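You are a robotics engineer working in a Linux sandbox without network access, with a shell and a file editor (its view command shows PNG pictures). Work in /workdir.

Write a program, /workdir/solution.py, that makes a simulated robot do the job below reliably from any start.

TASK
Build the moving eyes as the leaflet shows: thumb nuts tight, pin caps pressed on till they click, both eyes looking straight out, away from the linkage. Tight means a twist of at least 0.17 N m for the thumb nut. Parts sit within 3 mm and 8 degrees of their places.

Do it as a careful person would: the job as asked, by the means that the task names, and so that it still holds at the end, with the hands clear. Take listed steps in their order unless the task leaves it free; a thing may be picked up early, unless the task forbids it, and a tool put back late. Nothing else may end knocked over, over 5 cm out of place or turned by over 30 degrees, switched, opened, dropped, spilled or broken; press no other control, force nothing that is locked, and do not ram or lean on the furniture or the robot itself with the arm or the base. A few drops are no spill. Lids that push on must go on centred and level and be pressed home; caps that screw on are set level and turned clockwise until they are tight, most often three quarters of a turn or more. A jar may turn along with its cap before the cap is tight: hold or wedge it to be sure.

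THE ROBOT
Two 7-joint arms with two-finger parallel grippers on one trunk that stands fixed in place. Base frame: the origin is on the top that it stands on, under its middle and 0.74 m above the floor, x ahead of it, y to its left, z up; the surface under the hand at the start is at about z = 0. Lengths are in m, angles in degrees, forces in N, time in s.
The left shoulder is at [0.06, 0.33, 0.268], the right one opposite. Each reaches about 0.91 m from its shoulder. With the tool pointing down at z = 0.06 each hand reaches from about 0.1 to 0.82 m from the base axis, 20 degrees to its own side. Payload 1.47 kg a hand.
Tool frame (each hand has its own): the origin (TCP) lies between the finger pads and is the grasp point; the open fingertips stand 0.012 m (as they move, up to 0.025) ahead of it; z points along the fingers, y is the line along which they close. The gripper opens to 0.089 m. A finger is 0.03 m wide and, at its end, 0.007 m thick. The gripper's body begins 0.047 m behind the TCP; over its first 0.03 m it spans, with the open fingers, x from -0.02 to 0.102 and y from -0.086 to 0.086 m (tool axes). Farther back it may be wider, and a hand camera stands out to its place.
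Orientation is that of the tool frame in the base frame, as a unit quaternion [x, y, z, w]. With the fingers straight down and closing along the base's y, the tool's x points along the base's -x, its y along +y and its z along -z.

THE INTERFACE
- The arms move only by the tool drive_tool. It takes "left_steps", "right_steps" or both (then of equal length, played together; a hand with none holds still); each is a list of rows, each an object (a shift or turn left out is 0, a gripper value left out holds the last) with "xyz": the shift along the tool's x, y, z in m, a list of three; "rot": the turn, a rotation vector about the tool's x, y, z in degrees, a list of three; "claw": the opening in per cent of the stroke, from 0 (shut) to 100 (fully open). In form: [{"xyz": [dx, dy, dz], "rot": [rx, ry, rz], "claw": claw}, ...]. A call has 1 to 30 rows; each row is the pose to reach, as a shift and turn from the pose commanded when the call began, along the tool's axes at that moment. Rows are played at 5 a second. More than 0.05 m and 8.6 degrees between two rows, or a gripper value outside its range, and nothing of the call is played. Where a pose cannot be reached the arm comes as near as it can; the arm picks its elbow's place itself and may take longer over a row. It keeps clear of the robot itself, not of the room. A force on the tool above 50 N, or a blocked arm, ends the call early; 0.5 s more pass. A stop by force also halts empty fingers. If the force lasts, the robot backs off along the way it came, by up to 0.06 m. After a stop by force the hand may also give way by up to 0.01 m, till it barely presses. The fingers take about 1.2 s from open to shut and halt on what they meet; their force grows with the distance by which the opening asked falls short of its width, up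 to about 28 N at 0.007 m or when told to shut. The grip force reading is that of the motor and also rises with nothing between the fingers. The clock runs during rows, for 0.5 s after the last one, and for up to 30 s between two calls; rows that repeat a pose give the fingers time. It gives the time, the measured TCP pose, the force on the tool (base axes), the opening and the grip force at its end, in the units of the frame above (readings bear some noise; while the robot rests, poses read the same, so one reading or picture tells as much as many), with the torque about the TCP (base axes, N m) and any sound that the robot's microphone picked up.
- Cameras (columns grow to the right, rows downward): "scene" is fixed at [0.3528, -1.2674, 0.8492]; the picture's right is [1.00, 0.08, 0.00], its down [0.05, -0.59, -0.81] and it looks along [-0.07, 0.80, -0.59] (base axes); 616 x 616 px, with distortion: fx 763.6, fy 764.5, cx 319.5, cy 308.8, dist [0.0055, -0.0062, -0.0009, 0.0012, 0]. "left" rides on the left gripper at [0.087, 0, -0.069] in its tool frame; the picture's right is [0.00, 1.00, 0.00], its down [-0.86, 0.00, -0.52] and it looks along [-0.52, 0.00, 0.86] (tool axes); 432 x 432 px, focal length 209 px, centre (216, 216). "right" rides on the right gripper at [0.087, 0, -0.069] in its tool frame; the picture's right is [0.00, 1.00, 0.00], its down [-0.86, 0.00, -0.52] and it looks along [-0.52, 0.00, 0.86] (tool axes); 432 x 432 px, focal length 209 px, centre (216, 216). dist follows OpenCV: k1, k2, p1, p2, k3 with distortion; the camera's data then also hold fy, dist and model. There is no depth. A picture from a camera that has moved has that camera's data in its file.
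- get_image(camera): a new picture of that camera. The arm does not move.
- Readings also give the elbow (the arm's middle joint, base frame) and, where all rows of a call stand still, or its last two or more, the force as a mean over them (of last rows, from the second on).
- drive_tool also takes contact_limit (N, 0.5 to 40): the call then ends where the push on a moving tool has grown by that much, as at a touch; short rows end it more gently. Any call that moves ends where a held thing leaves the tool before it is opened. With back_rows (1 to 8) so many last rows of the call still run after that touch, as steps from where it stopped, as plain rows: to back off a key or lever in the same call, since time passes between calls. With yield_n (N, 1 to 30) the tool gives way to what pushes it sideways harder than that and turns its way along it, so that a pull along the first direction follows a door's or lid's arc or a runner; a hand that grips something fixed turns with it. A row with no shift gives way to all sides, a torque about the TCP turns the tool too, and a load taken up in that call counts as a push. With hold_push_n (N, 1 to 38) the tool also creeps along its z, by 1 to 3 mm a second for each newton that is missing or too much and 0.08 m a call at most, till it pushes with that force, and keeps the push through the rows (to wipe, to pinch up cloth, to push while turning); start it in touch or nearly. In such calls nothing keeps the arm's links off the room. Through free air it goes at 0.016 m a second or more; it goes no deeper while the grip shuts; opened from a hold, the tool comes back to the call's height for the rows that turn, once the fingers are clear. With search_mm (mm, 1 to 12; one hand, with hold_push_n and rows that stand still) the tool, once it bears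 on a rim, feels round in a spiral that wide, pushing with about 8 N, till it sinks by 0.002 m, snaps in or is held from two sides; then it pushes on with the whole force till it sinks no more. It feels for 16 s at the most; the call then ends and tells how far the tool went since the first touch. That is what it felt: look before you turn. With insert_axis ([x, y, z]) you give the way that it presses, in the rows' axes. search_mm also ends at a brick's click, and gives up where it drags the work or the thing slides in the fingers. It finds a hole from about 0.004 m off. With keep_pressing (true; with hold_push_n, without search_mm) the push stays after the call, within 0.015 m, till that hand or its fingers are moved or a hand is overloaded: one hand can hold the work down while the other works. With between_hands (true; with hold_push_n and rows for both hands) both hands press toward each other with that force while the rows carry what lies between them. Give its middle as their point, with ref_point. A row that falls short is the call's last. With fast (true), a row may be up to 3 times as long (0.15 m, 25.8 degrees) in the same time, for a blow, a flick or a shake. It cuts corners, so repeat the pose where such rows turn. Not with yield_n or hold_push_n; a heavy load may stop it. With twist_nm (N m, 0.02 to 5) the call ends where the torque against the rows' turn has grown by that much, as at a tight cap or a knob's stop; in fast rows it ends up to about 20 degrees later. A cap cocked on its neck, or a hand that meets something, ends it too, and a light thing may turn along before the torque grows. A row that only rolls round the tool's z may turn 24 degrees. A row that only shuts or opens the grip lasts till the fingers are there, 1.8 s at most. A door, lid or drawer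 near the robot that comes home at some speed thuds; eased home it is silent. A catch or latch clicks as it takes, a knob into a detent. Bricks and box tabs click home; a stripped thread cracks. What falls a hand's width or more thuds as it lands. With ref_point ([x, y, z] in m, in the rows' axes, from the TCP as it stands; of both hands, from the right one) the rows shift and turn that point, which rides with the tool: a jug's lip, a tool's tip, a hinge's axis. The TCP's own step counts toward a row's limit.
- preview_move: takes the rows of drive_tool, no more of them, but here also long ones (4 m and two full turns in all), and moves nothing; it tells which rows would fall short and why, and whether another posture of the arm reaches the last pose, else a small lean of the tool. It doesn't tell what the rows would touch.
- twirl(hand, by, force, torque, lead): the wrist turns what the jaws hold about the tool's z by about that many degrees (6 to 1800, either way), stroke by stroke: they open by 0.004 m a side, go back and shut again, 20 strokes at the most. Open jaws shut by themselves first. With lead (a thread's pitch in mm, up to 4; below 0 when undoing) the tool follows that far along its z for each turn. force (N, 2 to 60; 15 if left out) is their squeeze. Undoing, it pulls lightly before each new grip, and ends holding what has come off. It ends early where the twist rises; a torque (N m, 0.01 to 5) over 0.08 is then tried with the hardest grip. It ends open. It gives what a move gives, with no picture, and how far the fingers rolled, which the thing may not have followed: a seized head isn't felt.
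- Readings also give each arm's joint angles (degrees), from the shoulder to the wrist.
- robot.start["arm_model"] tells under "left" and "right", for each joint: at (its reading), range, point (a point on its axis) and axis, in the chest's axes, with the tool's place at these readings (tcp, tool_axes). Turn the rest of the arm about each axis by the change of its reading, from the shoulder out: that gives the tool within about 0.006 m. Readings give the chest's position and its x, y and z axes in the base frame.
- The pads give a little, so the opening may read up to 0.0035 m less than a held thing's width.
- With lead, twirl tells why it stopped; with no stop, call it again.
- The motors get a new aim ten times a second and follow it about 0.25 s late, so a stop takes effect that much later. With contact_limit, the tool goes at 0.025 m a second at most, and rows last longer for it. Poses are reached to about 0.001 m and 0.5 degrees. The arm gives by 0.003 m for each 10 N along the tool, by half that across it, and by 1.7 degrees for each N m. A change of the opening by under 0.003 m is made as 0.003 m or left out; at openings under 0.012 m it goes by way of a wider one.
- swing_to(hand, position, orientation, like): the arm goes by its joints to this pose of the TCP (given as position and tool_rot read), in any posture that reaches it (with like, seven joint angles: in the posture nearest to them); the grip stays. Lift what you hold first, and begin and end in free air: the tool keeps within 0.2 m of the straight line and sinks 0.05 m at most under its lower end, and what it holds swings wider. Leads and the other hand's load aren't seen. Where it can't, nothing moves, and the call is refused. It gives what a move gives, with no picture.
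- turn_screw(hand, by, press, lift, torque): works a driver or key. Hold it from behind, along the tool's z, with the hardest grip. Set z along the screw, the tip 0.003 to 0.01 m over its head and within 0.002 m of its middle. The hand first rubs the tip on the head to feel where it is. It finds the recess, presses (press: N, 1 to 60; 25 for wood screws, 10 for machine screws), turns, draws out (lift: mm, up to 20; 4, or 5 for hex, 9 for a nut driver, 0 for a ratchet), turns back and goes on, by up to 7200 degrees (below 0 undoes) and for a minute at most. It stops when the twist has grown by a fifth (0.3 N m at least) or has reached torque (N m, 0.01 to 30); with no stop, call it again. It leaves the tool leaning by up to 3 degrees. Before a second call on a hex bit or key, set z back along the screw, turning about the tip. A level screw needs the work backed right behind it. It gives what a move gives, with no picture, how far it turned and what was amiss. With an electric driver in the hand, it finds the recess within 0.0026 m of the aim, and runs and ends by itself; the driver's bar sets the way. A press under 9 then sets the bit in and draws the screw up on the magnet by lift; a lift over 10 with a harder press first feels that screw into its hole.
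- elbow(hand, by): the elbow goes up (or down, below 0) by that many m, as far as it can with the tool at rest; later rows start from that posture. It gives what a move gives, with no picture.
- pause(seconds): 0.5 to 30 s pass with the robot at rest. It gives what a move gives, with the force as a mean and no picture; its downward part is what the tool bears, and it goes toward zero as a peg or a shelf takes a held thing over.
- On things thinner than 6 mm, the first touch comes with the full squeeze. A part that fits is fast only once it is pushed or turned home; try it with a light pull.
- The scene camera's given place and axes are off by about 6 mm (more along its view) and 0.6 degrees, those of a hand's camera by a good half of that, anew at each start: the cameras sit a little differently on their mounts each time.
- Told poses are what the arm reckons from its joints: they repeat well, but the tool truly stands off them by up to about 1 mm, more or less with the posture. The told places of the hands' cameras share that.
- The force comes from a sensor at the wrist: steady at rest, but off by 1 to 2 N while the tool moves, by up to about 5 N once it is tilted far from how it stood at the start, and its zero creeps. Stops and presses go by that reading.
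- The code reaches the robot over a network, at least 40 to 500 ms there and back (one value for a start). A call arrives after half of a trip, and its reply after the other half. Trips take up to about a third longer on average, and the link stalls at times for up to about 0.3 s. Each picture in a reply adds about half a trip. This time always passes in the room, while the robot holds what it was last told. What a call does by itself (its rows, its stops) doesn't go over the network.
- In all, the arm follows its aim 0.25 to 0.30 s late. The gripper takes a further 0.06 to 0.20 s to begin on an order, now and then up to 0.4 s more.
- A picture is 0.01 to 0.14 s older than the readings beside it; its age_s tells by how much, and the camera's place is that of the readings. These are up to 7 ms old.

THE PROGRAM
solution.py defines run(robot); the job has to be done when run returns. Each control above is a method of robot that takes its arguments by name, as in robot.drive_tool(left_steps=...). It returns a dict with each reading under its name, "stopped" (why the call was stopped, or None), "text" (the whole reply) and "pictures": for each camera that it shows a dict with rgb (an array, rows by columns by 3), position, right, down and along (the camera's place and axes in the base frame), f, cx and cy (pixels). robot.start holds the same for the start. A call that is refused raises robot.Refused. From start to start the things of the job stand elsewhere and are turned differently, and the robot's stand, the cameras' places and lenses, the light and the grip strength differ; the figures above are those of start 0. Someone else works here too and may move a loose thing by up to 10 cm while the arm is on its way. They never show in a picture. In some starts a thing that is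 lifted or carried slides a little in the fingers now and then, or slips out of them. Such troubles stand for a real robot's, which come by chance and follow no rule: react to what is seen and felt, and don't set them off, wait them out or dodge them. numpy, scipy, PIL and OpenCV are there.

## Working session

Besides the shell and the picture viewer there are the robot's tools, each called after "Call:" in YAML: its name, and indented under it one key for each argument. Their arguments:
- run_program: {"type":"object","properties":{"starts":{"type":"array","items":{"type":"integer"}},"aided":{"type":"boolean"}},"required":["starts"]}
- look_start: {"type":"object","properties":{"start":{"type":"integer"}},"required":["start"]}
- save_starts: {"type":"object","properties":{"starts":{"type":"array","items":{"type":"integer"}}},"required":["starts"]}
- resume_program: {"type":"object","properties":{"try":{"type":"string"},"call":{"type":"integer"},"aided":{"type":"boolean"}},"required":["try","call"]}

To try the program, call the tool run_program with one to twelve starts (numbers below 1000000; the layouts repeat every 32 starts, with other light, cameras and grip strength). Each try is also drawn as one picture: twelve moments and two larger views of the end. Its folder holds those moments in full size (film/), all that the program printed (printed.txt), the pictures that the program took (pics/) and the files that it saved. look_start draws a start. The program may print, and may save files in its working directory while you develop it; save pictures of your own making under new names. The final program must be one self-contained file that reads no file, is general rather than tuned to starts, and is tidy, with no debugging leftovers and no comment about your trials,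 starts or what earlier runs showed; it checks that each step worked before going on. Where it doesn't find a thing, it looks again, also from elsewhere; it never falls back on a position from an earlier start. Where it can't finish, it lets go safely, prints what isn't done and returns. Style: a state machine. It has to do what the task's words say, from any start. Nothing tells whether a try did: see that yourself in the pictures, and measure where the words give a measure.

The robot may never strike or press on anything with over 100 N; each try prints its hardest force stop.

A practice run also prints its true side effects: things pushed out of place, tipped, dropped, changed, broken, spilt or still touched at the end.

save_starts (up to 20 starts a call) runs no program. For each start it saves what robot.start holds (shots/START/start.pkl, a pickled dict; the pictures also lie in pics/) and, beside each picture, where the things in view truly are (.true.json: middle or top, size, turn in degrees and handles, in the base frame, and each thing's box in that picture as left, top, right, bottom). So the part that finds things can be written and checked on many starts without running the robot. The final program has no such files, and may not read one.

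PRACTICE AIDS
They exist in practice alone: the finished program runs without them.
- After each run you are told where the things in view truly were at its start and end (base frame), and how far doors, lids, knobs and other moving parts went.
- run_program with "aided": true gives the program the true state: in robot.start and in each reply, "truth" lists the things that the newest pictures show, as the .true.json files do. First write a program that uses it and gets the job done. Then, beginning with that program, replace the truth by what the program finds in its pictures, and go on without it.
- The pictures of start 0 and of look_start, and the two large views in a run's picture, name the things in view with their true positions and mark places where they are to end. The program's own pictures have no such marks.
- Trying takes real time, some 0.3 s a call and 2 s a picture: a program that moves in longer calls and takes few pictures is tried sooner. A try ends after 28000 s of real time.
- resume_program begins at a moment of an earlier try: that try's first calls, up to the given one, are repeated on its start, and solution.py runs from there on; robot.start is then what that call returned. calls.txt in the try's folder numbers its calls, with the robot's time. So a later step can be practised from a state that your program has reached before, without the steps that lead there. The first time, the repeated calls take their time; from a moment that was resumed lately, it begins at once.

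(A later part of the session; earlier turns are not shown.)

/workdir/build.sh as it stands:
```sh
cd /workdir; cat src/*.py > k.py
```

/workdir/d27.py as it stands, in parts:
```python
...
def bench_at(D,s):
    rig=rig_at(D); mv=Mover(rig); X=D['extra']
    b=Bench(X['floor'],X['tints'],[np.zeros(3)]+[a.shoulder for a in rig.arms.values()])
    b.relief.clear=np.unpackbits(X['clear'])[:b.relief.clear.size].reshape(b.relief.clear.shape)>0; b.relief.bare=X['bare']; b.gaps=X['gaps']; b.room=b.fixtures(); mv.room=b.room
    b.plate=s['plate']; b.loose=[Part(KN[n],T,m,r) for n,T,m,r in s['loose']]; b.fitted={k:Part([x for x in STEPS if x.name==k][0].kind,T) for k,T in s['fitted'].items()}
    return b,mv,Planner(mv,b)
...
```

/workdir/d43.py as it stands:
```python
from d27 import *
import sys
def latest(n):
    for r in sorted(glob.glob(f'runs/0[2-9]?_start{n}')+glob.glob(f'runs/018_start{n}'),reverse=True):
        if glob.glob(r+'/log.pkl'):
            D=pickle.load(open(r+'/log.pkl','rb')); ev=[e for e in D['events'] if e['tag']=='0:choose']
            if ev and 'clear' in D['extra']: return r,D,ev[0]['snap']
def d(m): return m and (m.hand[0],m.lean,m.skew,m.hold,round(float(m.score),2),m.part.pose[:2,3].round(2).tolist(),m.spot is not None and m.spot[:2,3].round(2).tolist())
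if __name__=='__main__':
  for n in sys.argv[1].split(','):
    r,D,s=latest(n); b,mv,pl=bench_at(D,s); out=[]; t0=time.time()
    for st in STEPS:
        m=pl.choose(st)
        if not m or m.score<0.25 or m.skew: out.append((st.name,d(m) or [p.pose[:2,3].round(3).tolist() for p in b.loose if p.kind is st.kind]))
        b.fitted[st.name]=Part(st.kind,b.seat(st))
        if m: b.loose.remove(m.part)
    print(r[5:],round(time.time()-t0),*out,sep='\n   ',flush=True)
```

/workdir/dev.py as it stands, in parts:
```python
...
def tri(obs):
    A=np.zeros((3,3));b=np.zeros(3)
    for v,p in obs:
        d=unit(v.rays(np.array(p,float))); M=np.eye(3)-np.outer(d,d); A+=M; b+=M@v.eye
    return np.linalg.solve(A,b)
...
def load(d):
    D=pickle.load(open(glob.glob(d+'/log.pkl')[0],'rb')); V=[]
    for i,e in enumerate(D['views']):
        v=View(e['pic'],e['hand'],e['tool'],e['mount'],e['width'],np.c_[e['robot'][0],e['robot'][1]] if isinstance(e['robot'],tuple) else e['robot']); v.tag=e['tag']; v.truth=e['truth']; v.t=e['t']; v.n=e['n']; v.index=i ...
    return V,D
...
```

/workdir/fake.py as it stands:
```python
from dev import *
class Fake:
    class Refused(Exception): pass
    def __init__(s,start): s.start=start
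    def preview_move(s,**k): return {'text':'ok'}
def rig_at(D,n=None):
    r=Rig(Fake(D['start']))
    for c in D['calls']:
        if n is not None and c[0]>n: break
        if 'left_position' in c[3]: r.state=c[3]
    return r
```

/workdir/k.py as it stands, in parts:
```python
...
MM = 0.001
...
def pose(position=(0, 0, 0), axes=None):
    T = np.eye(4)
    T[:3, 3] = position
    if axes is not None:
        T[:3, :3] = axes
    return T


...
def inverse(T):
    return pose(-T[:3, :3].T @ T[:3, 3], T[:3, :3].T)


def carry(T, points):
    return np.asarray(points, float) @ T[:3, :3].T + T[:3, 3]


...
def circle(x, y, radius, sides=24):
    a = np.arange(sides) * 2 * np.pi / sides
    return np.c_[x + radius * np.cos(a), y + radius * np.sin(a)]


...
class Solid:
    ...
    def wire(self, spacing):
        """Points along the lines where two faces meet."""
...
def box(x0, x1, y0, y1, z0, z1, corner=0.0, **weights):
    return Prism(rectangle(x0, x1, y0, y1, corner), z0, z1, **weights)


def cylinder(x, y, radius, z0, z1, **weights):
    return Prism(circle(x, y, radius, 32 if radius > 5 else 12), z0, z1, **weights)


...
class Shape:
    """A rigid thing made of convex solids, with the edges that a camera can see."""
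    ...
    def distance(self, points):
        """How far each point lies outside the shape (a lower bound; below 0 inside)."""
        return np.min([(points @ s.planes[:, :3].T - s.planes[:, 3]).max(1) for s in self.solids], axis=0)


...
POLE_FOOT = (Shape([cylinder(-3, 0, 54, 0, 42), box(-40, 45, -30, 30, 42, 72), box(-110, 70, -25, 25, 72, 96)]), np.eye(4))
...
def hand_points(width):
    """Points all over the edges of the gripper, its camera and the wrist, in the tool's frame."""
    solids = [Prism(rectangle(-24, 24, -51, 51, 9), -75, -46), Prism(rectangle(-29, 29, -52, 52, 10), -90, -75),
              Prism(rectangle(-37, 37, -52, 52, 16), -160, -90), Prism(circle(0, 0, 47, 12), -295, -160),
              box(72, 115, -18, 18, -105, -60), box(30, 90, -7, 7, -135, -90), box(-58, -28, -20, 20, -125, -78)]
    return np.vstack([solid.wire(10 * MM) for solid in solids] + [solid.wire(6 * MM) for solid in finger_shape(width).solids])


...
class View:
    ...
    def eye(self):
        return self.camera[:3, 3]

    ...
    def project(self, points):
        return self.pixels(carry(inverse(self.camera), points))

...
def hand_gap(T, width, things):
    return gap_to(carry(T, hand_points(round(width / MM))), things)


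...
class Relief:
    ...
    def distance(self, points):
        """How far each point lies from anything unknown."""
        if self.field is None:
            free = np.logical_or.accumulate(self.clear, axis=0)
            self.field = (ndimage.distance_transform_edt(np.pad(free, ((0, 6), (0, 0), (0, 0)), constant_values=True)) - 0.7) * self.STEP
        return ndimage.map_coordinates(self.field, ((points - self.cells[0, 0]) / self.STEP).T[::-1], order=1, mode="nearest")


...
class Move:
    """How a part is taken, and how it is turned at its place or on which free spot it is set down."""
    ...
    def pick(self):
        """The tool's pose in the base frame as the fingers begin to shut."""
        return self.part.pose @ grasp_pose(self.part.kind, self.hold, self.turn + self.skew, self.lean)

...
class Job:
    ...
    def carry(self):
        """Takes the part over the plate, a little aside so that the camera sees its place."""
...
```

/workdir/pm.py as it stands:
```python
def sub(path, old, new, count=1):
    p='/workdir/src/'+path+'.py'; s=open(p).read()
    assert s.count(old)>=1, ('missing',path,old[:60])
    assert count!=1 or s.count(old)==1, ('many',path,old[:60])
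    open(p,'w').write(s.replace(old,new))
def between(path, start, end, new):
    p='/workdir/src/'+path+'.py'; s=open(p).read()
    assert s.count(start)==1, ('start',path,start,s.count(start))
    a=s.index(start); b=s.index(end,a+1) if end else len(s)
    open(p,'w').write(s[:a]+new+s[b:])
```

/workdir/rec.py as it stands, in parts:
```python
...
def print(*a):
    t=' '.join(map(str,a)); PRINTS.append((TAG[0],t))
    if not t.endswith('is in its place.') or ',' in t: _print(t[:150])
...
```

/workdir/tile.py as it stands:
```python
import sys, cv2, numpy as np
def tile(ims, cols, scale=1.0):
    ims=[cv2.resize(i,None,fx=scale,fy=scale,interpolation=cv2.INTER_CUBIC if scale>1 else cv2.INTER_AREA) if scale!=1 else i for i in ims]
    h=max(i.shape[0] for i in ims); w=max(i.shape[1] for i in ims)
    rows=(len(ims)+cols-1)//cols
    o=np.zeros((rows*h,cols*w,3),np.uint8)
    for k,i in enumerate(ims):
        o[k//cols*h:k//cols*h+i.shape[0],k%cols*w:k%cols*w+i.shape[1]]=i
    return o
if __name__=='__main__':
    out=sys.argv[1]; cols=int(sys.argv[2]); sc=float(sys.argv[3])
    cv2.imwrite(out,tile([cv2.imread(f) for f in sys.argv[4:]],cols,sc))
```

```bash
cd /workdir && cat src/c_shapes.py src/d_models.py; python3 d44.py 22,0.075,0.007 22,0.136,-0.282 5,0.765,-0.146
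```

```text
# ---------------------------------------------------------------- shapes (sizes in mm)

EDGE_SPACING = 1.37 * MM


def circle(x, y, radius, sides=24):
    a = np.arange(sides) * 2 * np.pi / sides
    return np.c_[x + radius * np.cos(a), y + radius * np.sin(a)]


def rectangle(x0, x1, y0, y1, corner=0.0):
    if not corner:
        return np.array([[x0, y0], [x1, y0], [x1, y1], [x0, y1]], float)
    c = corner
    return np.array([[x0 + c, y0], [x1 - c, y0], [x1, y0 + c], [x1, y1 - c],
                     [x1 - c, y1], [x0 + c, y1], [x0, y1 - c], [x0, y0 + c]], float)


def level(outline, z):
    return np.c_[outline, np.full(len(outline), float(z))] * MM


def edge(a, b, normal, other, weight=1.0, sharp=True):
    """Samples along an edge between two faces: point, step, both normals, weight, sharpness."""
    count = max(1, math.ceil(np.linalg.norm(b - a) / EDGE_SPACING))
    step = (b - a) / count
    points = a + (np.arange(count)[:, None] + 0.5) * step
    return np.c_[points, np.tile(np.r_[step, normal, other, weight, sharp], (count, 1))]


def mark(ring, normal=UP, weight=1.0):
    """A closed line drawn on a face, as the rim of a hole."""
    return np.vstack([edge(a, b, normal, normal, weight) for a, b in zip(ring, np.roll(ring, -1, 0))])


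class Solid:
    """A convex solid: its corners, the planes of its faces, and samples of the edges that a camera can see."""
    corners = planes = None
    edges = np.zeros((0, 14))

    def wire(self, spacing):
        """Points along the lines where two faces meet."""
        faces = abs(self.corners @ self.planes[:, :3].T - self.planes[:, 3]) < 0.01 * MM
        lines = [(self.corners[i], self.corners[j]) for i, j in itertools.combinations(range(len(faces)), 2)
                 if (faces[i] & faces[j]).sum() > 1]
        inner = [np.linspace(a, b, math.ceil(np.linalg.norm(b - a) / spacing) + 1)[1:-1] for a, b in lines]
        return np.vstack([self.corners, *inner])


class Prism(Solid):
    """A convex upright prism; top, side and foot weigh how well those edges show."""

    def __init__(self, outline, z0, z1, top=1.0, side=1.0, foot=0.6):
        low, high = level(outline, z0), level(outline, z1)
        along = np.roll(low, -1, 0) - low
        normals = np.cross(along, UP) / np.linalg.norm(along, axis=1)[:, None]
        self.corners = np.vstack([low, high])
        self.planes = np.vstack([np.c_[normals, (normals * low).sum(1)], [*UP, z1 * MM], [*-UP, -z0 * MM]])
        edges = []
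        for i, normal in enumerate(normals):
            j = (i + 1) % len(low)
            edges += [edge(high[i], high[j], normal, UP, top), edge(low[i], low[j], normal, -UP, foot),
                      edge(low[j], high[j], normal, normals[j], side, normal @ normals[j] < 0.5)]
        self.edges = np.vstack(edges)


def box(x0, x1, y0, y1, z0, z1, corner=0.0, **weights):
    return Prism(rectangle(x0, x1, y0, y1, corner), z0, z1, **weights)


def cylinder(x, y, radius, z0, z1, **weights):
    return Prism(circle(x, y, radius, 32 if radius > 5 else 12), z0, z1, **weights)


class Hull(Solid):
    """The convex hull of some points; none of its edges are looked for."""

    def __init__(self, points):
        self.corners = np.array(points, float) * MM
        self.planes = np.unique(ConvexHull(self.corners).equations.round(6), axis=0) * [1, 1, 1, -1]


class RoundedBox(Hull):
    """A box with rounded edges, which show only where they form its outline."""

    def __init__(self, low, high, radius):
        middle, half = np.add(low, high) / 2, np.subtract(high, low) / 2 - radius
        lines = []
        for (u, v, along), angle in itertools.product((np.roll(np.eye(3), k, 0) for k in range(3)), range(15, 360, 30)):
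            before, out, after = (math.cos(a) * u + math.sin(a) * v for a in np.radians([angle - 15, angle, angle + 15]))
            centre = middle + np.sign(out) * half + 1.02 * radius * out
            lines.append((centre - along * half, centre + along * half, before, after))
        super().__init__([end for line in lines for end in line[:2]])
        self.edges = np.vstack([edge(a * MM, b * MM, before, after, sharp=False) for a, b, before, after in lines])


class Ball(Hull):
    """A sphere about the z axis, cut off flat at z = 0."""

    def __init__(self, height, radius):
        super().__init__(np.vstack([level(circle(0, 0, radius * math.cos(a), 14), max(0.0, height + radius * math.sin(a)))
                                    for a in np.radians([-45, -22, 0, 22, 45, 67, 85])]) / MM)
        self.centre, self.radius = UP * height * MM, radius * MM

    def limb(self, eye):
        """Edge samples on the outline as it is seen from the eye."""
        sight = eye - self.centre
        toward, sine = unit(sight), min(self.radius / np.linalg.norm(sight), 0.99)
        u = unit(np.cross(toward, [0.3, 0.5, 0.1]))
        v = np.cross(toward, u)
        a = np.arange(72)[:, None] * np.pi / 36
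        radius = self.radius * math.sqrt(1 - sine ** 2)
        points = self.centre + toward * self.radius * sine + radius * (np.cos(a) * u + np.sin(a) * v)
        steps = radius * np.pi / 36 * (np.cos(a) * v - np.sin(a) * u)
        samples = np.c_[points, steps, np.tile(np.r_[toward, -toward, 1, 1], (72, 1))]
        return samples[points[:, 2] > MM]


class Shape:
    """A rigid thing made of convex solids, with the edges that a camera can see."""

    def __init__(self, solids, marks=()):
        self.solids = solids
        edges = np.vstack([s.edges for s in solids] + list(marks))
        self.edges = edges[edges[:, 12] > 0]
        self.corners = np.vstack([s.corners for s in solids])
        self.spheres = []
        for solid in solids:
            centre = (solid.corners.min(0) + solid.corners.max(0)) / 2
            self.spheres.append((centre, np.linalg.norm(solid.corners - centre, axis=1).max()))

    def samples(self, eye):
        """The edge samples that face the eye (given in the shape's frame)."""
        return np.vstack([self.edges] + [s.limb(eye) for s in self.solids if isinstance(s, Ball)])

    def facing(self, samples, eye):
        sight = eye - samples[:, :3]
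        first, second = (sight * samples[:, 6:9]).sum(1) > 0, (sight * samples[:, 9:12]).sum(1) > 0
        return np.where(samples[:, 13] > 0, first | second, first ^ second)

    def hides(self, eye, points, margin):
        """Which points lie behind or within the solids, grown by the margin."""
        rays = points - eye
        units = rays / np.linalg.norm(rays, axis=1)[:, None]
        hidden = np.zeros(len(points), bool)
        for solid, (centre, radius) in zip(self.solids, self.spheres):
            offset = centre - eye
            near = np.flatnonzero(offset @ offset - (units @ offset) ** 2 < (radius + 2 * abs(margin)) ** 2)
            if len(near):
                room = solid.planes[:, 3] + margin - solid.planes[:, :3] @ eye
                speed = rays[near] @ solid.planes[:, :3].T + 1e-12
                when = room / speed
                enter = np.where(speed < 0, when, 0).max(1)
                leave = np.where(speed > 0, when, 1).min(1)
                hidden[near] |= enter < np.minimum(leave, 1)
        return hidden

    def distance(self, points):
        """How far each point lies outside the shape (a lower bound; below 0 inside)."""
        return np.min([(points @ s.planes[:, :3].T - s.planes[:, 3]).max(1) for s in self.solids], axis=0)


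# ---------------------------------------------------------------- the hand and the foot of the camera pole

POLE_FOOT = (Shape([cylinder(-3, 0, 54, 0, 42), box(-40, 45, -30, 30, 42, 72), box(-110, 70, -25, 25, 72, 96)]), np.eye(4))


def finger_reach(width):
    """How far the fingertips stand ahead of the TCP at an opening."""
    return float(np.interp(width, np.array([0, 15, 28, 40, 60, 75, 89]) * MM,
                           np.array([24.4, 25.2, 25.0, 24.1, 21.2, 17.5, 12.3]) * MM))


def slab(half, outline):
    """The hull of an outline in the tool's y and z, so thick to each side."""
    return Hull([(x, y, z) for x in (-half, half) for y, z in outline])


@functools.lru_cache(maxsize=None)
def finger_shape(width):
    """The fingers and their links in the tool's frame, at an opening in mm."""
    tip, inner, knee = finger_reach(width * MM) / MM, width / 2, (52 + 0.42 * width, -35 - 0.33 * width)
    parts = ((16, rectangle(inner - 0.3, inner + 7.3, tip - 41, tip + 0.5)),
             (9, rectangle(inner, inner + 14, tip - 42, tip - 10)),
             (14.5, [(inner, tip - 39), (inner + 16, tip - 39), (inner + 16, tip - 50), (30, -52), (8, -52)]),
             (10, [(inner + 15, tip - 41), (inner + 28, tip - 54), (inner + 15, tip - 62)]),
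             (8, [(inner + 28, tip - 54), knee, (52, -52 - 0.4 * width), (inner + 15, tip - 62)]))
    return Shape([slab(half, np.array(outline) * (side, 1)) for half, outline in parts for side in (1, -1)])


@functools.lru_cache(maxsize=None)
def hand_points(width):
    """Points all over the edges of the gripper, its camera and the wrist, in the tool's frame."""
    solids = [Prism(rectangle(-24, 24, -51, 51, 9), -75, -46), Prism(rectangle(-29, 29, -52, 52, 10), -90, -75),
              Prism(rectangle(-37, 37, -52, 52, 16), -160, -90), Prism(circle(0, 0, 47, 12), -295, -160),
              box(72, 115, -18, 18, -105, -60), box(30, 90, -7, 7, -135, -90), box(-58, -28, -20, 20, -125, -78)]
    return np.vstack([solid.wire(10 * MM) for solid in solids] + [solid.wire(6 * MM) for solid in finger_shape(width).solids])


# ---------------------------------------------------------------- the kit (sizes in mm)

PLATE_TOP = 9
PIVOTS = ((-72.5, -56.5), (7.5, -56.5))
STUDS = ((85.5, 8.5), (85.5, 68.5))
CRADLE = (61.5, 38.5)
SHAFT_X, CRANK_THROW, LEVER_HALF = -24, 13, 22.5


def plate_shape():
    top, walls = PLATE_TOP, ((20, 23, 21, 56), (20, 43, 21, 24), (20, 43, 53, 56),
                             (100, 103, 21, 56), (76.5, 103, 21, 24), (76.5, 103, 53, 56))
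    return Shape([box(-112.5, 112.5, -86.5, 86.5, 4, top, side=0.3, foot=0.2), box(-95.3, 30.4, -18.45, -6.6, top, 27),
                  box(-104.6, -32.9, 43.8, 79.4, top, 27, top=0.5, side=0.3, foot=0.3),
                  *(box(*wall, top, 16.3, top=0.6, side=0.3, foot=0.3) for wall in walls),
                  *(cylinder(*pivot, 3, top, 43.5, top=0.5, foot=0.3) for pivot in PIVOTS),
                  *(cylinder(*stud, 3, top, 46.5, top=0.5, foot=0.3) for stud in STUDS)])


def pin(x, z0, z1):
    return cylinder(x, 0, 2.45, z0, z1 - 0.7, foot=0.4)


def hole(x, radius, z):
    """The rim of a hole, in a top face or, at z = 0, in the foot."""
    return mark(level(circle(x, 0, radius, 16), z), UP if z else -UP)


def bar(spacing, width, radius, *extras):
    """A flat bar with a hole at each end."""
    half = (spacing + width) / 2
    return Shape([box(-half, half, -width / 2, width / 2, 0, 8, corner=2), *extras],
                 [hole(side * spacing / 2, radius, z) for side in (1, -1) for z in (0, 8)])


def eye_ring(x, radius):
    return mark(np.insert(circle(0, 14.3, radius), 0, x, axis=1) * MM, np.array([1.0, 0, 0]), 1.5)


@dataclasses.dataclass(eq=False)
class Kind:
    """A kind of part, upright in a frame at the middle of its foot."""
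    name: str
    count: int
    shape: Shape
    paint: tuple            # its two tints, and its least and most lightness, against the table's
    width: float            # between the fingers
    tips: float             # height of the fingertips over its foot
    entry: float            # how far it goes down over its pins or into its seat
    like: tuple = (0,)      # turns after which it is the same
    round: bool = False     # it can be gripped from any side
    holds: tuple = (0,)     # where along x it can be gripped
    proud: float = 0.0      # how far over its place it stops until it is screwed or pressed home

    @property
    def height(self):
        return self.shape.corners[:, 2].max()

    def middle(self):
        """About where its weight lies."""
        hulls = [ConvexHull(solid.corners) for solid in self.shape.solids]
        return np.average([(hull.min_bound + hull.max_bound) / 2 for hull in hulls], 0, [hull.volume for hull in hulls])

    def askew(self, T, wanted):
        """By how many degrees a part at pose T is turned from a wanted pose, in so far as that shows."""
        return 0.0 if self.like is ANY_TURN else wrap(yaw_of(T) - yaw_of(wanted), 360 / len(self.like))

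    @property
    def radius(self):
        return np.linalg.norm(self.shape.corners[:, :2], axis=1).max()


ANY_TURN = tuple(range(0, 360, 15))
PLATE = plate_shape()
MOTOR = Kind("gear motor", 1, Shape([
    RoundedBox((-38, -14, 0), (8, 14, 22.2), 2.5), RoundedBox((8, -13.9, 0), (37.9, 13.9, 22), 2.6),
    cylinder(SHAFT_X, 0, 9, 21, 24.2, top=0.5, side=0, foot=0),
    box(SHAFT_X - 4, SHAFT_X + 4, -2.6, 2.6, 24.2, 32.5, top=2, side=1.5, foot=1)]), (0.07, 0.26, -0.5, 0.8), 28, 9.5, 7.5, holds=(-4,))
STRAP = Kind("motor strap", 1, bar(60, 18, 3.7), (0, -0.01, -0.3, 1.5), 18, 1.8, 16, like=(0, 180))
NUT = Kind("thumb nut", 2, Shape([cylinder(0, 0, 12.45, 4.8, 13.2), cylinder(0, 0, 6, 0, 4.8, top=0, side=0.3, foot=0.3)],
                                 [hole(0, 3, 13.2), hole(0, 3, 0)]), (0.11, 0.4, -0.9, 1.2), 24.8, 4.5, 8, like=ANY_TURN, round=True, proud=4.3)
SPACER = Kind("spacer", 2, Shape([cylinder(0, 0, 9, 0, 18)], [hole(0, 3.9, 18), hole(0, 3.9, 0)]), (0.01, 0.04, -0.1, 0.9), 18, 5, 35, like=ANY_TURN, round=True)
LEVER = Kind("eye lever", 2, Shape([box(-31.5, 31.5, -9, 9, 0, 10, corner=2.5), box(-29.5, -15.5, -7, 7, 10, 19),
                                    pin(LEVER_HALF, 10, 26)]), (-0.14, -0.28, -0.6, 0.4), 18, 1.8, 17, holds=(-8,))
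CRANK = Kind("crank wheel", 1, Shape([cylinder(0, 0, 19, 0, 11.8), pin(CRANK_THROW, 11.8, 28)], [hole(0, 3.5, 0)]), (0.32, 0.4, -0.5, 0.5), 38, 1.8, 9, round=True)
TIE = Kind("tie bar", 1, bar(80, 16, 3.2, pin(0, 8, 24)), (0.38, 0.24, -0.6, 0.4), 16, 1.8, 16, like=(0, 180))
LINK = Kind("link", 1, bar(79.2, 14, 3.1), (-0.27, 0.08, -0.5, 0.4), 14, 1.8, 16, like=(0, 180), holds=(20, -20))
CAP = Kind("pin cap", 4, Shape([cylinder(0, 0, 6.95, 0, 11, top=0.5), cylinder(0, 0, 5.1, 11, 13, side=0, foot=0)], [hole(0, 2.5, 0)]),
           (0, 0, -1.5, -0.15), 14, 6, 8, like=ANY_TURN, round=True, proud=1.8)
EYE = Kind("eyeball", 2, Shape([Ball(14.3, 20)], [eye_ring(17.1, 10.9), eye_ring(19.8, 4.65), hole(0, 14, 0), mark(level(rectangle(-7.3, 7.3, -7.3, 7.3), 0), -UP, 1.5)]), (0.01, 0.05, 0.05, 0.9), 40, 6, 9, round=True)
KINDS = (MOTOR, STRAP, NUT, SPACER, LEVER, CRANK, TIE, LINK, CAP, EYE)


@dataclasses.dataclass(eq=False)
class Step:
    """A part's place: on one point, or across two, each given as (what bears it, x, y) in that thing's frame."""
    name: str
    kind: Kind
    z: float
    points: list
    turn: float = 0.0       # against what bears it


STEPS = (
    Step("motor", MOTOR, 9, [("plate", *CRADLE)]),
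    Step("strap", STRAP, 31, [("plate", *stud) for stud in STUDS]),
    Step("first nut", NUT, 39, [("plate", *STUDS[0])]),
    Step("second nut", NUT, 39, [("plate", *STUDS[1])]),
    Step("first spacer", SPACER, 9, [("plate", *PIVOTS[0])]),
    Step("second spacer", SPACER, 9, [("plate", *PIVOTS[1])]),
    Step("first lever", LEVER, 27, [("plate", PIVOTS[0][0], PIVOTS[0][1] + LEVER_HALF)], 90),
    Step("second lever", LEVER, 27, [("plate", PIVOTS[1][0], PIVOTS[1][1] + LEVER_HALF)], 90),
    Step("crank", CRANK, 33, [("motor", SHAFT_X, 0)], -90),
    Step("tie bar", TIE, 37, [("first lever", LEVER_HALF, 0), ("second lever", LEVER_HALF, 0)]),
    Step("link", LINK, 45, [("tie bar", 0, 0), ("crank", CRANK_THROW, 0)]),
    Step("first lever's cap", CAP, 45.3, [("first lever", LEVER_HALF, 0)]),
    Step("second lever's cap", CAP, 45.3, [("second lever", LEVER_HALF, 0)]),
    Step("tie bar's cap", CAP, 53.3, [("tie bar", 0, 0)]),
    Step("crank's cap", CAP, 53.3, [("crank", CRANK_THROW, 0)]),
    Step("first eye", EYE, 37, [("first lever", -LEVER_HALF, 0)], 180),
    Step("second eye", EYE, 37, [("second lever", -LEVER_HALF, 0)], 180),
)
runs/024_start22 spacer [0.074 0.008] 91 uv [ 0.047 -0.278] -44 [(np.float64(-1.503), np.float64(-0.209)), (np.float64(0.137), np.float64(0.559)), (np.float64(0.737), np.float64(1.235)), (np.float64(1.385), np.float64(1.499))]
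   r hold 0 turn 270 lean 45 skew 0 table 2 room 2 path 16 thing 13 robot 54 wall 97 slack 41 roll 8 #3 ease 0.36
   l hold 0 turn 270 lean 45 skew 0 table 2 room 2 path 16 thing 13 robot 55 wall 94 slack 37 roll 7 #3 ease 0.31
   r hold 0 turn 90 lean -33 skew 0 table 2 room 1 path 11 thing 2 robot 67 wall 91 slack 35 roll 130 #3 ease 1.00
   r hold 0 turn 270 lean 33 skew 0 table 2 room 1 path 11 thing 32 robot 27 wall 91 slack 35 roll 16 #2 ease 0.67
   l hold 0 turn 90 lean -33 skew 0 table 2 room 1 path 11 thing 2 robot 67 wall 91 slack 32 roll 130 #3 ease 1.00
   l hold 0 turn 270 lean 33 skew 0 table 2 room 1 path 11 thing 32 robot 27 wall 91 slack 32 roll 16 #2 ease 0.65
   r hold 0 turn 90 lean -22 skew 0 table 2 room 1 path 4 thing 18 robot 45 wall 113 slack 31 roll 118 #3 ease 1.00
runs/024_start22 spacer [ 0.135 -0.282] 8 uv [ 0.295 -0.44 ] 54 [(np.float64(-1.503), np.float64(-0.209)), (np.float64(0.137), np.float64(0.559)), (np.float64(0.737), np.float64(1.235)), (np.float64(1.385), np.float64(1.499))]
   l hold 0 turn 30 lean 45 skew 0 table 2 room 50 path 50 thing 9 robot 7 wall 93 slack 77 roll 37 #1 ease 0.11
   l hold 0 turn 45 lean 45 skew 0 table 2 room 50 path 50 thing 9 robot 7 wall 63 slack 71 roll 36 #1 ease 0.10
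   l hold 0 turn 15 lean 45 skew 0 table 2 room 50 path 50 thing 12 robot 7 wall 121 slack 69 roll 36 #1 ease 0.10
   l hold 0 turn 0 lean 45 skew 0 table 2 room 50 path 50 thing 14 robot 7 wall 144 slack 55 roll 34 #1 ease 0.10
   l hold 0 turn 60 lean 45 skew 0 table 2 room 50 path 50 thing 15 robot 6 wall 68 slack 68 roll 32 #1 ease 0.10
   l hold 0 turn 345 lean 45 skew 0 table 2 room 50 path 50 thing 14 robot 6 wall 166 slack 36 roll 32 #1 ease 0.10
   l hold 0 turn 75 lean 45 skew 0 table 2 room 50 path 50 thing 18 robot 6 wall 58 slack 41 roll 19 #1 ease 0.10
runs/024_start5 link [ 0.765 -0.146] 173 uv [0.655 0.097] 37 [(np.float64(-1.503), np.float64(-0.173)), (np.float64(0.165), np.float64(0.587)), (np.float64(0.745), np.float64(1.195)), (np.float64(1.225), np.float64(1.499))]
   r hold -32 turn 180 lean -33 skew 35 table 3 room 3 path 3 thing 49 robot 196 wall 76 slack 57 roll 25 #17 ease 1.00
   r hold -32 turn 0 lean 33 skew 35 table 3 room 3 path 3 thing 49 robot 196 wall 76 slack 57 roll 121 #17 ease 1.00
   r hold -32 turn 0 lean 45 skew 35 table 3 room 7 path 0 thing 46 robot 196 wall 71 slack 56 roll 70 #17 ease 1.00
   r hold -20 turn 180 lean -12 skew 35 table 4 room 6 path 4 thing 50 robot 197 wall 26 slack 32 roll 0 #0 ease 0.00
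   r hold -32 turn 180 lean -45 skew 35 table -8 room 7 path 0 thing 46 robot 196 wall 71 slack 56 roll 76 #17 ease 1.00
   r hold -32 turn 180 lean -22 skew 35 table 4 room -0 path 4 thing 50 robot 197 wall 51 slack 45 roll 6 #0 ease 0.25
   r hold -20 turn 180 lean -22 skew 35 table 4 room 5 path -2 thing 50 robot 197 wall 57 slack 50 roll 7 #0 ease 0.26
```

```bash
cd /workdir && cat dev.py show.py d27.py; cat > d47.py <<'EOF'
from dev import *
import sys
D=pickle.load(open('runs/027_start22/log.pkl','rb'))
for i,v in enumerate(D['views']):
    cam=v['tool']@v['mount']; p=carry(inverse(cam),[0,0,0.05]); 
    print(i,v['tag'],v['hand'],np.round(v['tool'][:3,3],2),np.round(p[:2]/p[2],2),round(p[2],2))
EOF
python3 d47.py
```

```text
from k import *
import pickle,time
from tile import tile
np.set_printoptions(precision=3,suppress=True,linewidth=200)
MOUNT0=pose((0.0867,0,-0.0694),np.array([[0,1,0],unit([-0.856,0,-0.517]),unit([-0.517,0,0.856])]).T)
def mkview(e,mount=MOUNT0,src='tool'):
    p=e['pic']; C=pose(p['position'],Rotation.from_matrix(np.array([p['right'],p['down'],p['along']]).T).as_matrix())
    T=C@inverse(MOUNT0)
    if src=='tool': T[:3,3]=e['tools'][e['hand']][:3,3]
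    return View(p,T,mount,e['widths'][e['hand']])
def overlay(v,items,s=3,crop=None,size=None,gain=0.7):
    im=(255*(v.rgb[...,::-1]/230.).clip(0,1)**gain).astype(np.uint8)
    pts=[]
    for k,(shape,T) in enumerate(items):
        sm=visible_edges(v,shape,T,items[:k]+items[k+1:]); pts.append(v.project(carry(T,sm[:,:3])))
    if crop=='auto':
        P=v.project(carry(items[0][1],items[0][0].corners)); c=(P.min(0)+P.max(0))/2; r=(P.max(0)-P.min(0)).max()/2*1.15+5
        size=size or 300; s=size/2/r; o=c-r; W=H=size
    else: o=np.array([-.5,-.5]); W=int(432*s); H=int(360*s)
    im=cv2.warpAffine(im,np.array([[s,0,-s*o[0]],[0,s,-s*o[1]]]),(W,H),flags=cv2.INTER_CUBIC)
    for k,P in enumerate(pts):
        for p in (P-o)*s: cv2.circle(im,(int(p[0]*8),int(p[1]*8)),8,[(0,255,0),(255,0,255),(255,255,0)][min(k,2)],-1,cv2.LINE_AA,3)
    return im
def bundle(groups,builder,params,free,fitmount=True,psig=2.0,its=(6,5,4,3,3,2,2,2,1.5,1.5,1.5,1.5),tsig=None,vsig=None):
    """groups: list of [views,T]; each has own pose. Shared mount per call."""
    P=dict(params); P0=dict(params); G=len(groups); nf=len(free)
    tsig=spread(10,10,2,0.3,0.3,10) if tsig is None else tsig
    T0=[g[1].copy() for g in groups]
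    for reach in its:
        sh=builder(**P); shs=[builder(**{**P,k:P[k]+1e-3}) for k in free]
        n=nf+6+6*G; A=np.zeros((n,n)); b=np.zeros(n); stats=[]
        for gi,g in enumerate(groups):
            for v in g[0]:
                T=g[1]; eye=carry(inverse(T),v.eye); S=sh.samples(eye); idx=np.flatnonzero(sh.facing(S,eye))
                idx=idx[v.unhidden(carry(T,S[idx,:3]),g[2] if len(g)>2 else ())]; idx=idx[~sh.hides(eye,S[idx,:3],-0.12e-3)]
                if not len(idx): continue
                r,Js,Jc,w,c=match_edges(v,S[idx],T,reach)
                J=np.zeros((len(r),n))
                for j,s2 in enumerate(shs):
                    S2=s2.samples(eye)
                    if len(S2)==len(S): J[:,j]=((S2[idx,:3]-S[idx,:3])*Js[:,:3]).sum(1)/1e-3
                if fitmount: J[:,nf:nf+6]=Jc
                J[:,nf+6+6*gi:nf+12+6*gi]=Js
                ww=w*c*robust(r,reach); A+=(J.T*ww)@J; b+=(J.T*ww)@r; stats.append((np.sqrt((w*c*r*r).sum()/(w*c).sum()),(w*c*np.exp(-(r/1.2)**2)).sum()/w.sum()))
            sl=slice(nf+6+6*gi,nf+12+6*gi); A[sl,sl]+=np.diag(1/tsig**2); b[sl]-=step_between(T0[gi],g[1])/tsig**2
        A[:nf,:nf]+=np.eye(nf)/psig**2; b[:nf]-=np.array([P[k]-P0[k] for k in free])/psig**2
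        A[nf:nf+6,nf:nf+6]+=np.diag(1/spread(3,3,3,1,1,1)**2)
        d=np.linalg.solve(A,b)
        for j,k in enumerate(free): P[k]+=d[j]
        for gi,g in enumerate(groups):
            g[1]=g[1]@nudge(d[nf+6+6*gi:nf+12+6*gi])
            for v in g[0]: v.mount=v.mount@nudge(d[nf:nf+6])
    sd=np.sqrt(np.diag(np.linalg.inv(A)))
    print(' '.join(f'{k}={P[k]:.2f}({sd[j]:.2f})' for j,k in enumerate(free))); print('rms,support',np.mean(stats,0))
    return P
def tri(obs):
    A=np.zeros((3,3));b=np.zeros(3)
    for v,p in obs:
        d=unit(v.rays(np.array(p,float))); M=np.eye(3)-np.outer(d,d); A+=M; b+=M@v.eye
    return np.linalg.solve(A,b)
import glob
def load(d):
    D=pickle.load(open(glob.glob(d+'/log.pkl')[0],'rb')); V=[]
    for i,e in enumerate(D['views']):
        v=View(e['pic'],e['hand'],e['tool'],e['mount'],e['width'],np.c_[e['robot'][0],e['robot'][1]] if isinstance(e['robot'],tuple) else e['robot']); v.tag=e['tag']; v.truth=e['truth']; v.t=e['t']; v.n=e['n']; v.index=i; V.append(v)
    return V,D
NAMES={'gear motor':MOTOR,'motor strap':STRAP,'thumb nut':NUT,'white spacer':SPACER,'blue eye lever':LEVER,'orange crank wheel':CRANK,'red tie bar':TIE,'green link':LINK,'pin cap':CAP,'eyeball':EYE}
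def tpose(t):
    return flat(t['centre'][0],t['centre'][1],t['foot_top_z'][0],t['yaw']-90*(t['name'] in('eyeball','orange crank wheel')))
def all_truth(V):
    T=[]
    for v in V:
        for t in v.truth or []:
            if not any(u['name']==t['name'] and np.hypot(u['centre'][0]-t['centre'][0],u['centre'][1]-t['centre'][1])<0.003 for u in T): T.append(t)
    return T
SURVEYS=sorted(glob.glob('runs/014_*'))+['runs/012_start0','runs/012_start15']
import sys,re
from dev import *
V,D=load(sys.argv[1]); pat=sys.argv[2]; cols=int(sys.argv[3]) if len(sys.argv)>3 else 4; sc=float(sys.argv[4]) if len(sys.argv)>4 else 1
ims=[]
for v in V:
    if re.search(pat,v.tag) or re.fullmatch(pat,'#%d'%v.index):
        im=(255*(v.rgb[:360,:,::-1]/220.).clip(0,1)**0.7).astype(np.uint8).copy()
        cv2.putText(im,f'{v.index} {v.tag}',(4,350),0,0.55,(0,255,255),1); ims.append(im)
cv2.imwrite('tmp/a.png',tile(ims[:24],cols,sc))
from fake import *
import sys,re
np.set_printoptions(precision=3,suppress=True)
KN={k.name:k for k in KINDS}
def bench_at(D,s):
    rig=rig_at(D); mv=Mover(rig); X=D['extra']
    b=Bench(X['floor'],X['tints'],[np.zeros(3)]+[a.shoulder for a in rig.arms.values()])
    b.relief.clear=np.unpackbits(X['clear'])[:b.relief.clear.size].reshape(b.relief.clear.shape)>0; b.relief.bare=X['bare']; b.gaps=X['gaps']; b.room=b.fixtures(); mv.room=b.room
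    b.plate=s['plate']; b.loose=[Part(KN[n],T,m,r) for n,T,m,r in s['loose']]; b.fitted={k:Part([x for x in STEPS if x.name==k][0].kind,T) for k,T in s['fitted'].items()}
    return b,mv,Planner(mv,b)
def desc(m):
    if m is None: return None
    G=m.spot@m.grasp; x=carry(inverse(m.pick),carry(m.part.pose,m.part.kind.middle))
    return f"score {m.score:.2f} {m.hand} w{m.width*1e3:.0f} lean {180-tilt_of(m.pick):.0f}->{180-tilt_of(G):.0f} tilt->{tilt_of(m.spot):.0f} fall {carry(m.spot,m.part.kind.shape.corners)[:,2].min()*1e3:.1f} com {x*1e3}"
if __name__=='__main__':
    D=pickle.load(open('runs/021_start12/log.pkl','rb')); s=[e for e in D['events'] if e['tag']=='4:choose'][0]['snap']
    b,mv,pl=bench_at(D,s); spot=pl.free_spots(HANDS,b.plate[:3,3])[0]; print(spot)
    for kind,R in ((EYE,turned(y=144)),(EYE,turned(y=170)),(NUT,turned(y=180))) if len(sys.argv)>1 else ((SPACER,turned(y=90)),(CAP,turned(y=90)),(CAP,turned(y=180)),(NUT,turned(y=90)),(NUT,turned(y=180)),(NUT,turned(y=37)),(CRANK,turned(y=90)),(CRANK,turned(y=150)),(EYE,turned(y=144)),(EYE,turned(y=90)),
                   (LEVER,turned(x=90)),(LEVER,turned(x=180)@turned(y=8)),(TIE,turned(x=90)),(TIE,turned(x=117)),(LINK,turned(x=90)),(STRAP,turned(x=90)),(MOTOR,turned(x=90)),(MOTOR,turned(x=140))):
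        T=flat(*spot[:2],-carry(R,kind.shape.corners)[:,2].min(),40)@R; t0=time.time()
        print(kind.name,round(tilt_of(T)),desc(plan_rescue(pl,Part(kind,T))),f'{time.time()-t0:.0f}s')
0 0:orient left [0.49 0.   0.34] [-0.06 -5.21] 0.1
1 0:orient left [0.47 0.02 0.36] [-0.15 -4.24] 0.12
2 0:orient left [0.46 0.03 0.37] [-0.22 -3.55] 0.15
3 0:orient right [ 0.43 -0.46  0.32] [ 4.39 -4.5 ] 0.11
4 0:orient right [ 0.41 -0.46  0.33] [ 3.53 -3.6 ] 0.13
5 0:orient right [ 0.39 -0.45  0.35] [ 2.94 -2.98] 0.15
6 0:calibrate left [ 0.41 -0.12  0.23] [-1.66 -0.25] 0.25
7 0:calibrate left [ 0.3  -0.12  0.14] [-0.12  0.77] 0.35
8 0:calibrate left [ 0.39 -0.17  0.21] [1.53 0.06] 0.28
9 0:calibrate left [ 0.36 -0.14  0.13] [-1.83 14.42] -0.02
10 0:calibrate right [ 0.25 -0.15  0.23] [0.86 0.13] 0.32
11 0:calibrate right [ 0.3  -0.13  0.14] [-0.25  0.76] 0.34
12 0:calibrate right [ 0.26 -0.09  0.21] [-1.28 -0.43] 0.21
13 0:calibrate right [ 0.36 -0.14  0.13] [-4.19 16.59] -0.02
14 0:survey right [0.21 0.07 0.29] [ 0.09 -1.38] 0.2
15 0:survey right [ 0.61 -0.43  0.29] [ 4.84 12.79] -0.05
16 0:survey right [ 0.16 -0.05  0.29] [-0.54 -0.23] 0.31
17 0:survey right [ 0.36 -0.28  0.29] [0.32 0.53] 0.52
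18 0:survey right [ 0.43 -0.12  0.29] [ 1.46 -0.28] 0.31
19 0:survey right [ 0.25 -0.1   0.29] [-0.86 -1.34] 0.2
20 0:survey right [ 0.55 -0.61  0.29] [1.13 0.61] 0.57
21 0:survey left [0.25 0.1  0.29] [0.03 0.33] 0.46
22 0:recover left [0.04 0.14 0.61] [ 0.25 -0.37] 0.6
23 0:recover left [0.04 0.14 0.61] [ 0.25 -0.37] 0.6
24 0:recover left [0.04 0.14 0.61] [ 0.25 -0.37] 0.6
```

```bash
cd /workdir && cat > d48.py <<'EOF'
from dev import *
V,D=load('runs/027_start22')
ims=[]
for i in (16,11,21,10):
    v=V[i]; im=(255*(v.rgb[...,::-1]/230.).clip(0,1)**0.6).astype(np.uint8)
    c=v.project(np.array([[0.02,0,0.04]]))[0]; r=75; s=500/2/r; o=c-r
    im=cv2.warpAffine(im,np.array([[s,0,-s*o[0]],[0,s,-s*o[1]]]),(500,500),flags=cv2.INTER_CUBIC)
    for k,sol in enumerate(POLE_FOOT[0].solids):
        for p in (v.project(sol.wire(4*MM))-o)*s: cv2.circle(im,(int(p[0]),int(p[1])),1,[(0,255,0),(255,0,255),(255,255,0)][k],-1)
    ims.append(im)
cv2.imwrite('tmp/a.png',tile(ims,2,1))
EOF
python3 d48.py
```

```text
(no output)
```

View /workdir/tmp/a.png

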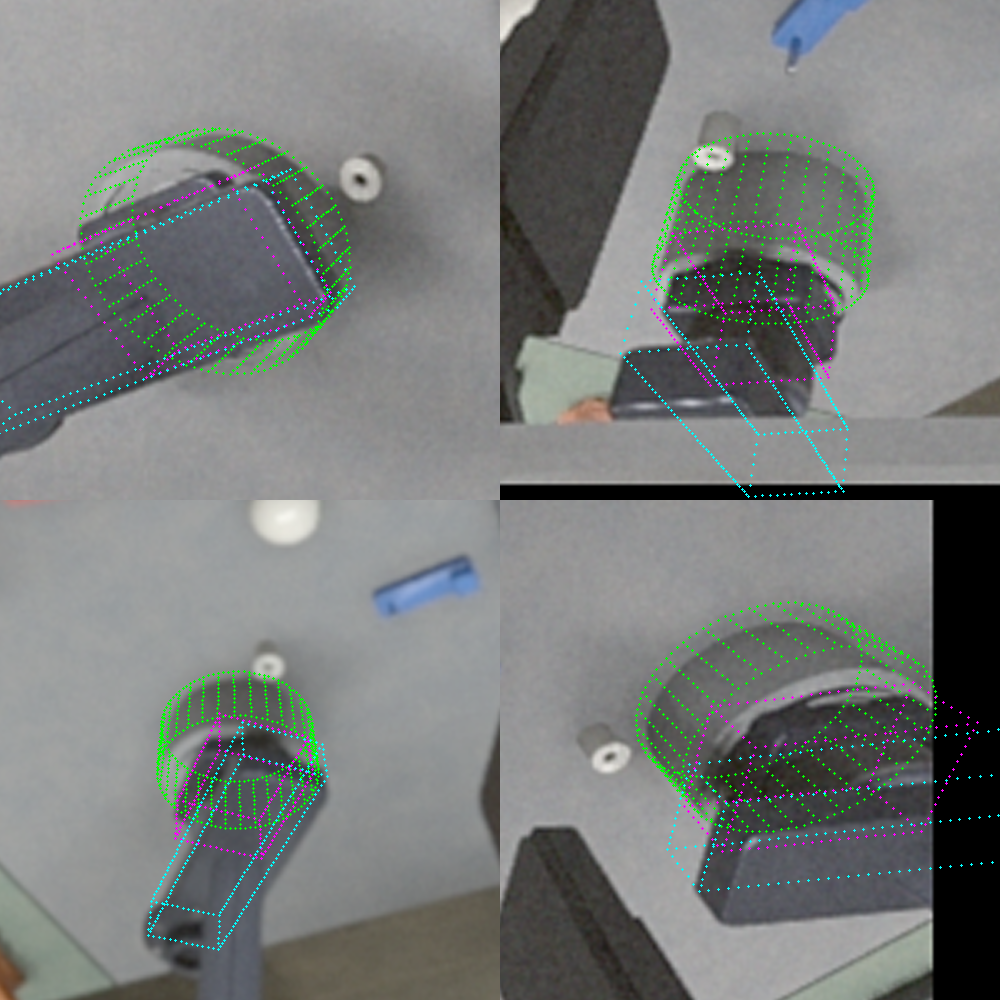

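```bash
cd /workdir && cat > d48.py <<'EOF'
from dev import *
V,D=load('runs/027_start22')
M=D['events'][-1]['snap']['mounts']
for v in V: v.mount=M[v.hand]
def px(i,x,y):
    v=V[i]; c=C[i]; return v,np.array([x%500,y%500])/(500/150)+c-75
V0,_=load('runs/027_start22'); C={i:V0[i].project(np.array([[0.02,0,0.04]]))[0] for i in (16,11,21,10)}
print('top front A',tri([px(16,255,186),px(10,722,922)])*1e3,tri([px(16,255,186),px(10,745,842)])*1e3,tri([px(16,330,303),px(10,722,922)])*1e3,tri([px(16,330,303),px(10,745,842)])*1e3)
print('low front',tri([px(11,625,355),px(10,718,795)])*1e3,tri([px(11,752,345),px(10,698,885)])*1e3,tri([px(11,625,355),px(10,698,885)])*1e3,tri([px(11,752,345),px(10,718,795)])*1e3)
S=[cylinder(0,0,46,0,40),box(-40,38,-28,28,40,72),box(-60,62,-22,22,72,92)]
ims=[]
for i in (16,11,21,10):
    v=V[i]; im=(255*(v.rgb[...,::-1]/230.).clip(0,1)**0.6).astype(np.uint8)
    c=C[i]; r=75; s=500/2/r; o=c-r
    im=cv2.warpAffine(im,np.array([[s,0,-s*o[0]],[0,s,-s*o[1]]]),(500,500),flags=cv2.INTER_CUBIC)
    for k,sol in enumerate(S):
        P=sol.wire(3*MM) if k else sol.corners
        for p in (v.project(P)-o)*s: cv2.circle(im,(int(p[0]),int(p[1])),1,[(0,255,0),(255,0,255),(255,255,0)][k],-1)
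    ims.append(im)
cv2.imwrite('tmp/a.png',tile(ims,2,1))
EOF
python3 d48.py
```

```text
top front A [ 70.52   25.561 106.225] [45.617 22.421 68.297] [ 91.07  -12.625 134.889] [ 72.611 -20.316 106.389]
low front [52.87  16.993 72.824] [100.315 -28.719 112.999] [70.691 24.03  90.101] [ 73.618 -27.664  90.802]
```

View /workdir/tmp/a.png

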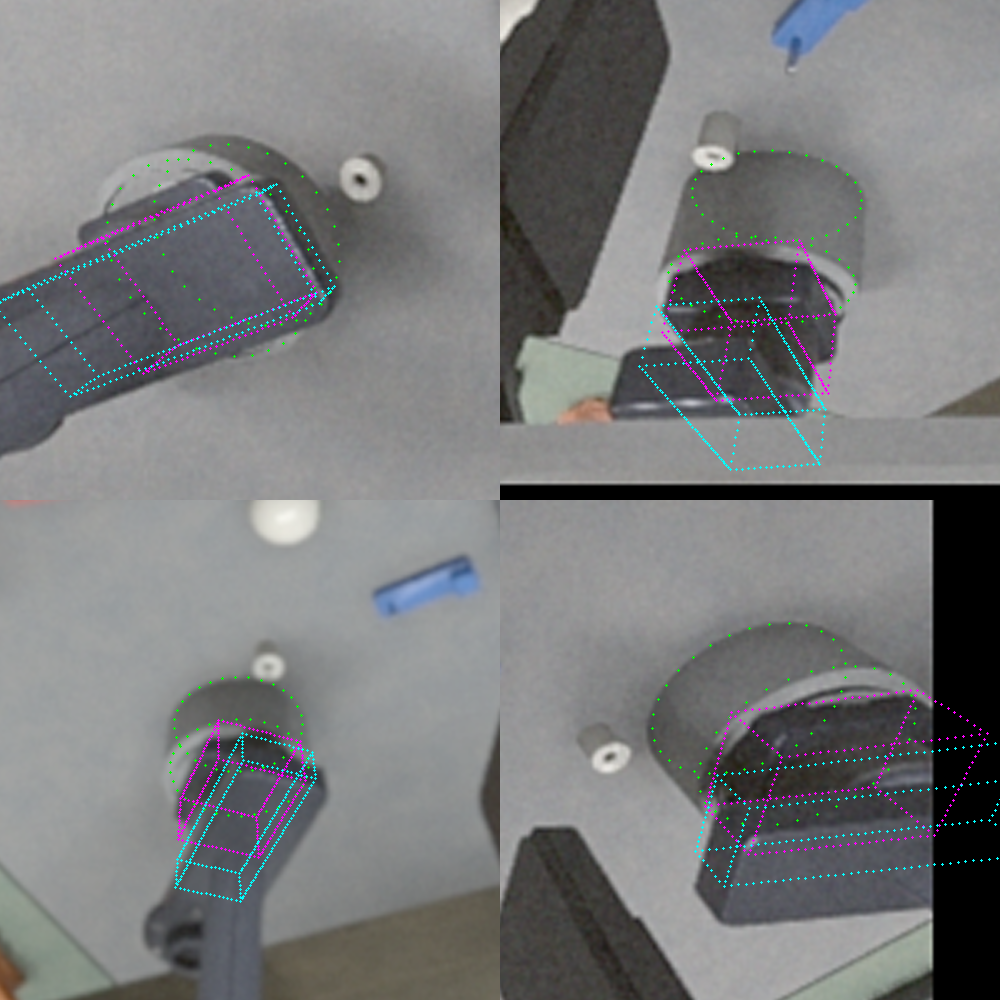

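```bash
cd /workdir && cat > t.py <<'EOF'
from pm import *
sub('c_shapes',"POLE_FOOT = (Shape([cylinder(-3, 0, 54, 0, 42), box(-40, 45, -30, 30, 42, 72), box(-110, 70, -25, 25, 72, 96)]), np.eye(4))",
"POLE_FOOT = (Shape([cylinder(0, 0, 47, 0, 42), box(-40, 42, -30, 30, 42, 88), box(-110, 72, -26, 26, 88, 108)]), np.eye(4))")
EOF
python3 t.py; sh build.sh; cat > d49.py <<'EOF'
from d43 import *
r,D,s=latest(22); b,mv,pl=bench_at(D,s); p=min(b.loose,key=lambda p:np.linalg.norm(p.pose[:2,3]-[0.075,0.007]))
for turn in (90,270):
  for lean in (0,12,-12,22,-22,33,-33,45,-45):
    m=Move(0,p,'right',0,turn,lean); P=carry(m.pick,hand_points(round(m.opening/MM)))
    d=POLE_FOOT[0].distance(P); print(turn,lean,[round(hand_gap(m.pick,m.opening,[t])*1e3) for t in b.room],P[d.argmin()]*1e3,m.pick[:3,3]*1e3)
EOF
python3 d49.py
```

```text
90 0 [50, 50, 50, 50, 50, -10] [60.034 -0.279 82.154] [74.387  7.983 30.154]
90 12 [50, 50, 50, 50, 50, -9] [60.843 15.738 81.029] [74.634  7.987 30.768]
90 -12 [50, 50, 50, 50, 50, -9] [ 60.653 -15.604  80.753] [74.139  7.978 30.768]
90 22 [50, 50, 50, 50, 50, -10] [ -9.682 -13.547  82.137] [72.938  7.956 31.544]
90 -22 [50, 50, 50, 50, 50, 1] [70.562 21.915 83.185] [75.835  8.009 31.544]
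90 33 [50, 50, 50, 50, 50, -15] [25.748 -6.903 57.118] [70.668  7.915 31.61 ]
90 -33 [50, 50, 50, 50, 50, 1] [51.151 -7.142 19.064] [78.106  8.05  31.61 ]
90 45 [50, 50, 50, 50, 50, -15] [20.692 -0.993 57.417] [67.561  7.859 30.9  ]
90 -45 [50, 50, 50, 50, 50, 2] [52.244 -7.122 24.289] [81.212  8.106 30.9  ]
270 0 [50, 50, 50, 50, 50, -10] [60.034 -0.279 82.154] [74.387  7.983 30.154]
270 12 [50, 50, 50, 50, 50, -9] [ 60.653 -15.604  80.753] [74.139  7.978 30.768]
270 -12 [50, 50, 50, 50, 50, -11] [ -9.798 -11.548  83.291] [74.634  7.987 30.768]
270 22 [50, 50, 50, 50, 50, 1] [70.562 21.915 83.185] [75.835  8.009 31.544]
270 -22 [50, 50, 50, 50, 50, -15] [-23.927 -11.805  56.982] [72.938  7.956 31.544]
270 33 [50, 50, 50, 50, 50, 1] [51.151 -7.142 19.064] [78.106  8.05  31.61 ]
270 -33 [50, 50, 50, 50, 50, -15] [25.748 -6.903 57.118] [70.668  7.915 31.61 ]
270 45 [50, 50, 50, 50, 50, 2] [52.244 -7.122 24.289] [81.212  8.106 30.9  ]
270 -45 [50, 50, 50, 50, 50, -20] [-25.435 -11.832  22.415] [67.561  7.859 30.9  ]Traceback (most recent call last):
  File "/workdir/t.py", line 2, in <module>
    sub('c_shapes',"POLE_FOOT = (Shape([cylinder(-3, 0, 54, 0, 42), box(-40, 45, -30, 30, 42, 72), box(-110, 70, -25, 25, 72, 96)]), np.eye(4))",
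    ~~~^^^^^^^^^^^^^^^^^^^^^^^^^^^^^^^^^^^^^^^^^^^^^^^^^^^^^^^^^^^^^^^^^^^^^^^^^^^^^^^^^^^^^^^^^^^^^^^^^^^^^^^^^^^^^^^^^^^^^^^^^^^^^^^^^^^^^^^^^^
    "POLE_FOOT = (Shape([cylinder(0, 0, 47, 0, 42), box(-40, 42, -30, 30, 42, 88), box(-110, 72, -26, 26, 88, 108)]), np.eye(4))")
    ^^^^^^^^^^^^^^^^^^^^^^^^^^^^^^^^^^^^^^^^^^^^^^^^^^^^^^^^^^^^^^^^^^^^^^^^^^^^^^^^^^^^^^^^^^^^^^^^^^^^^^^^^^^^^^^^^^^^^^^^^^^^^^
  File "/workdir/pm.py", line 3, in sub
    assert s.count(old)>=1, ('missing',path,old[:60])
           ^^^^^^^^^^^^^^^
AssertionError: ('missing', 'c_shapes', 'POLE_FOOT = (Shape([cylinder(-3, 0, 54, 0, 42), box(-40, 45,')
```

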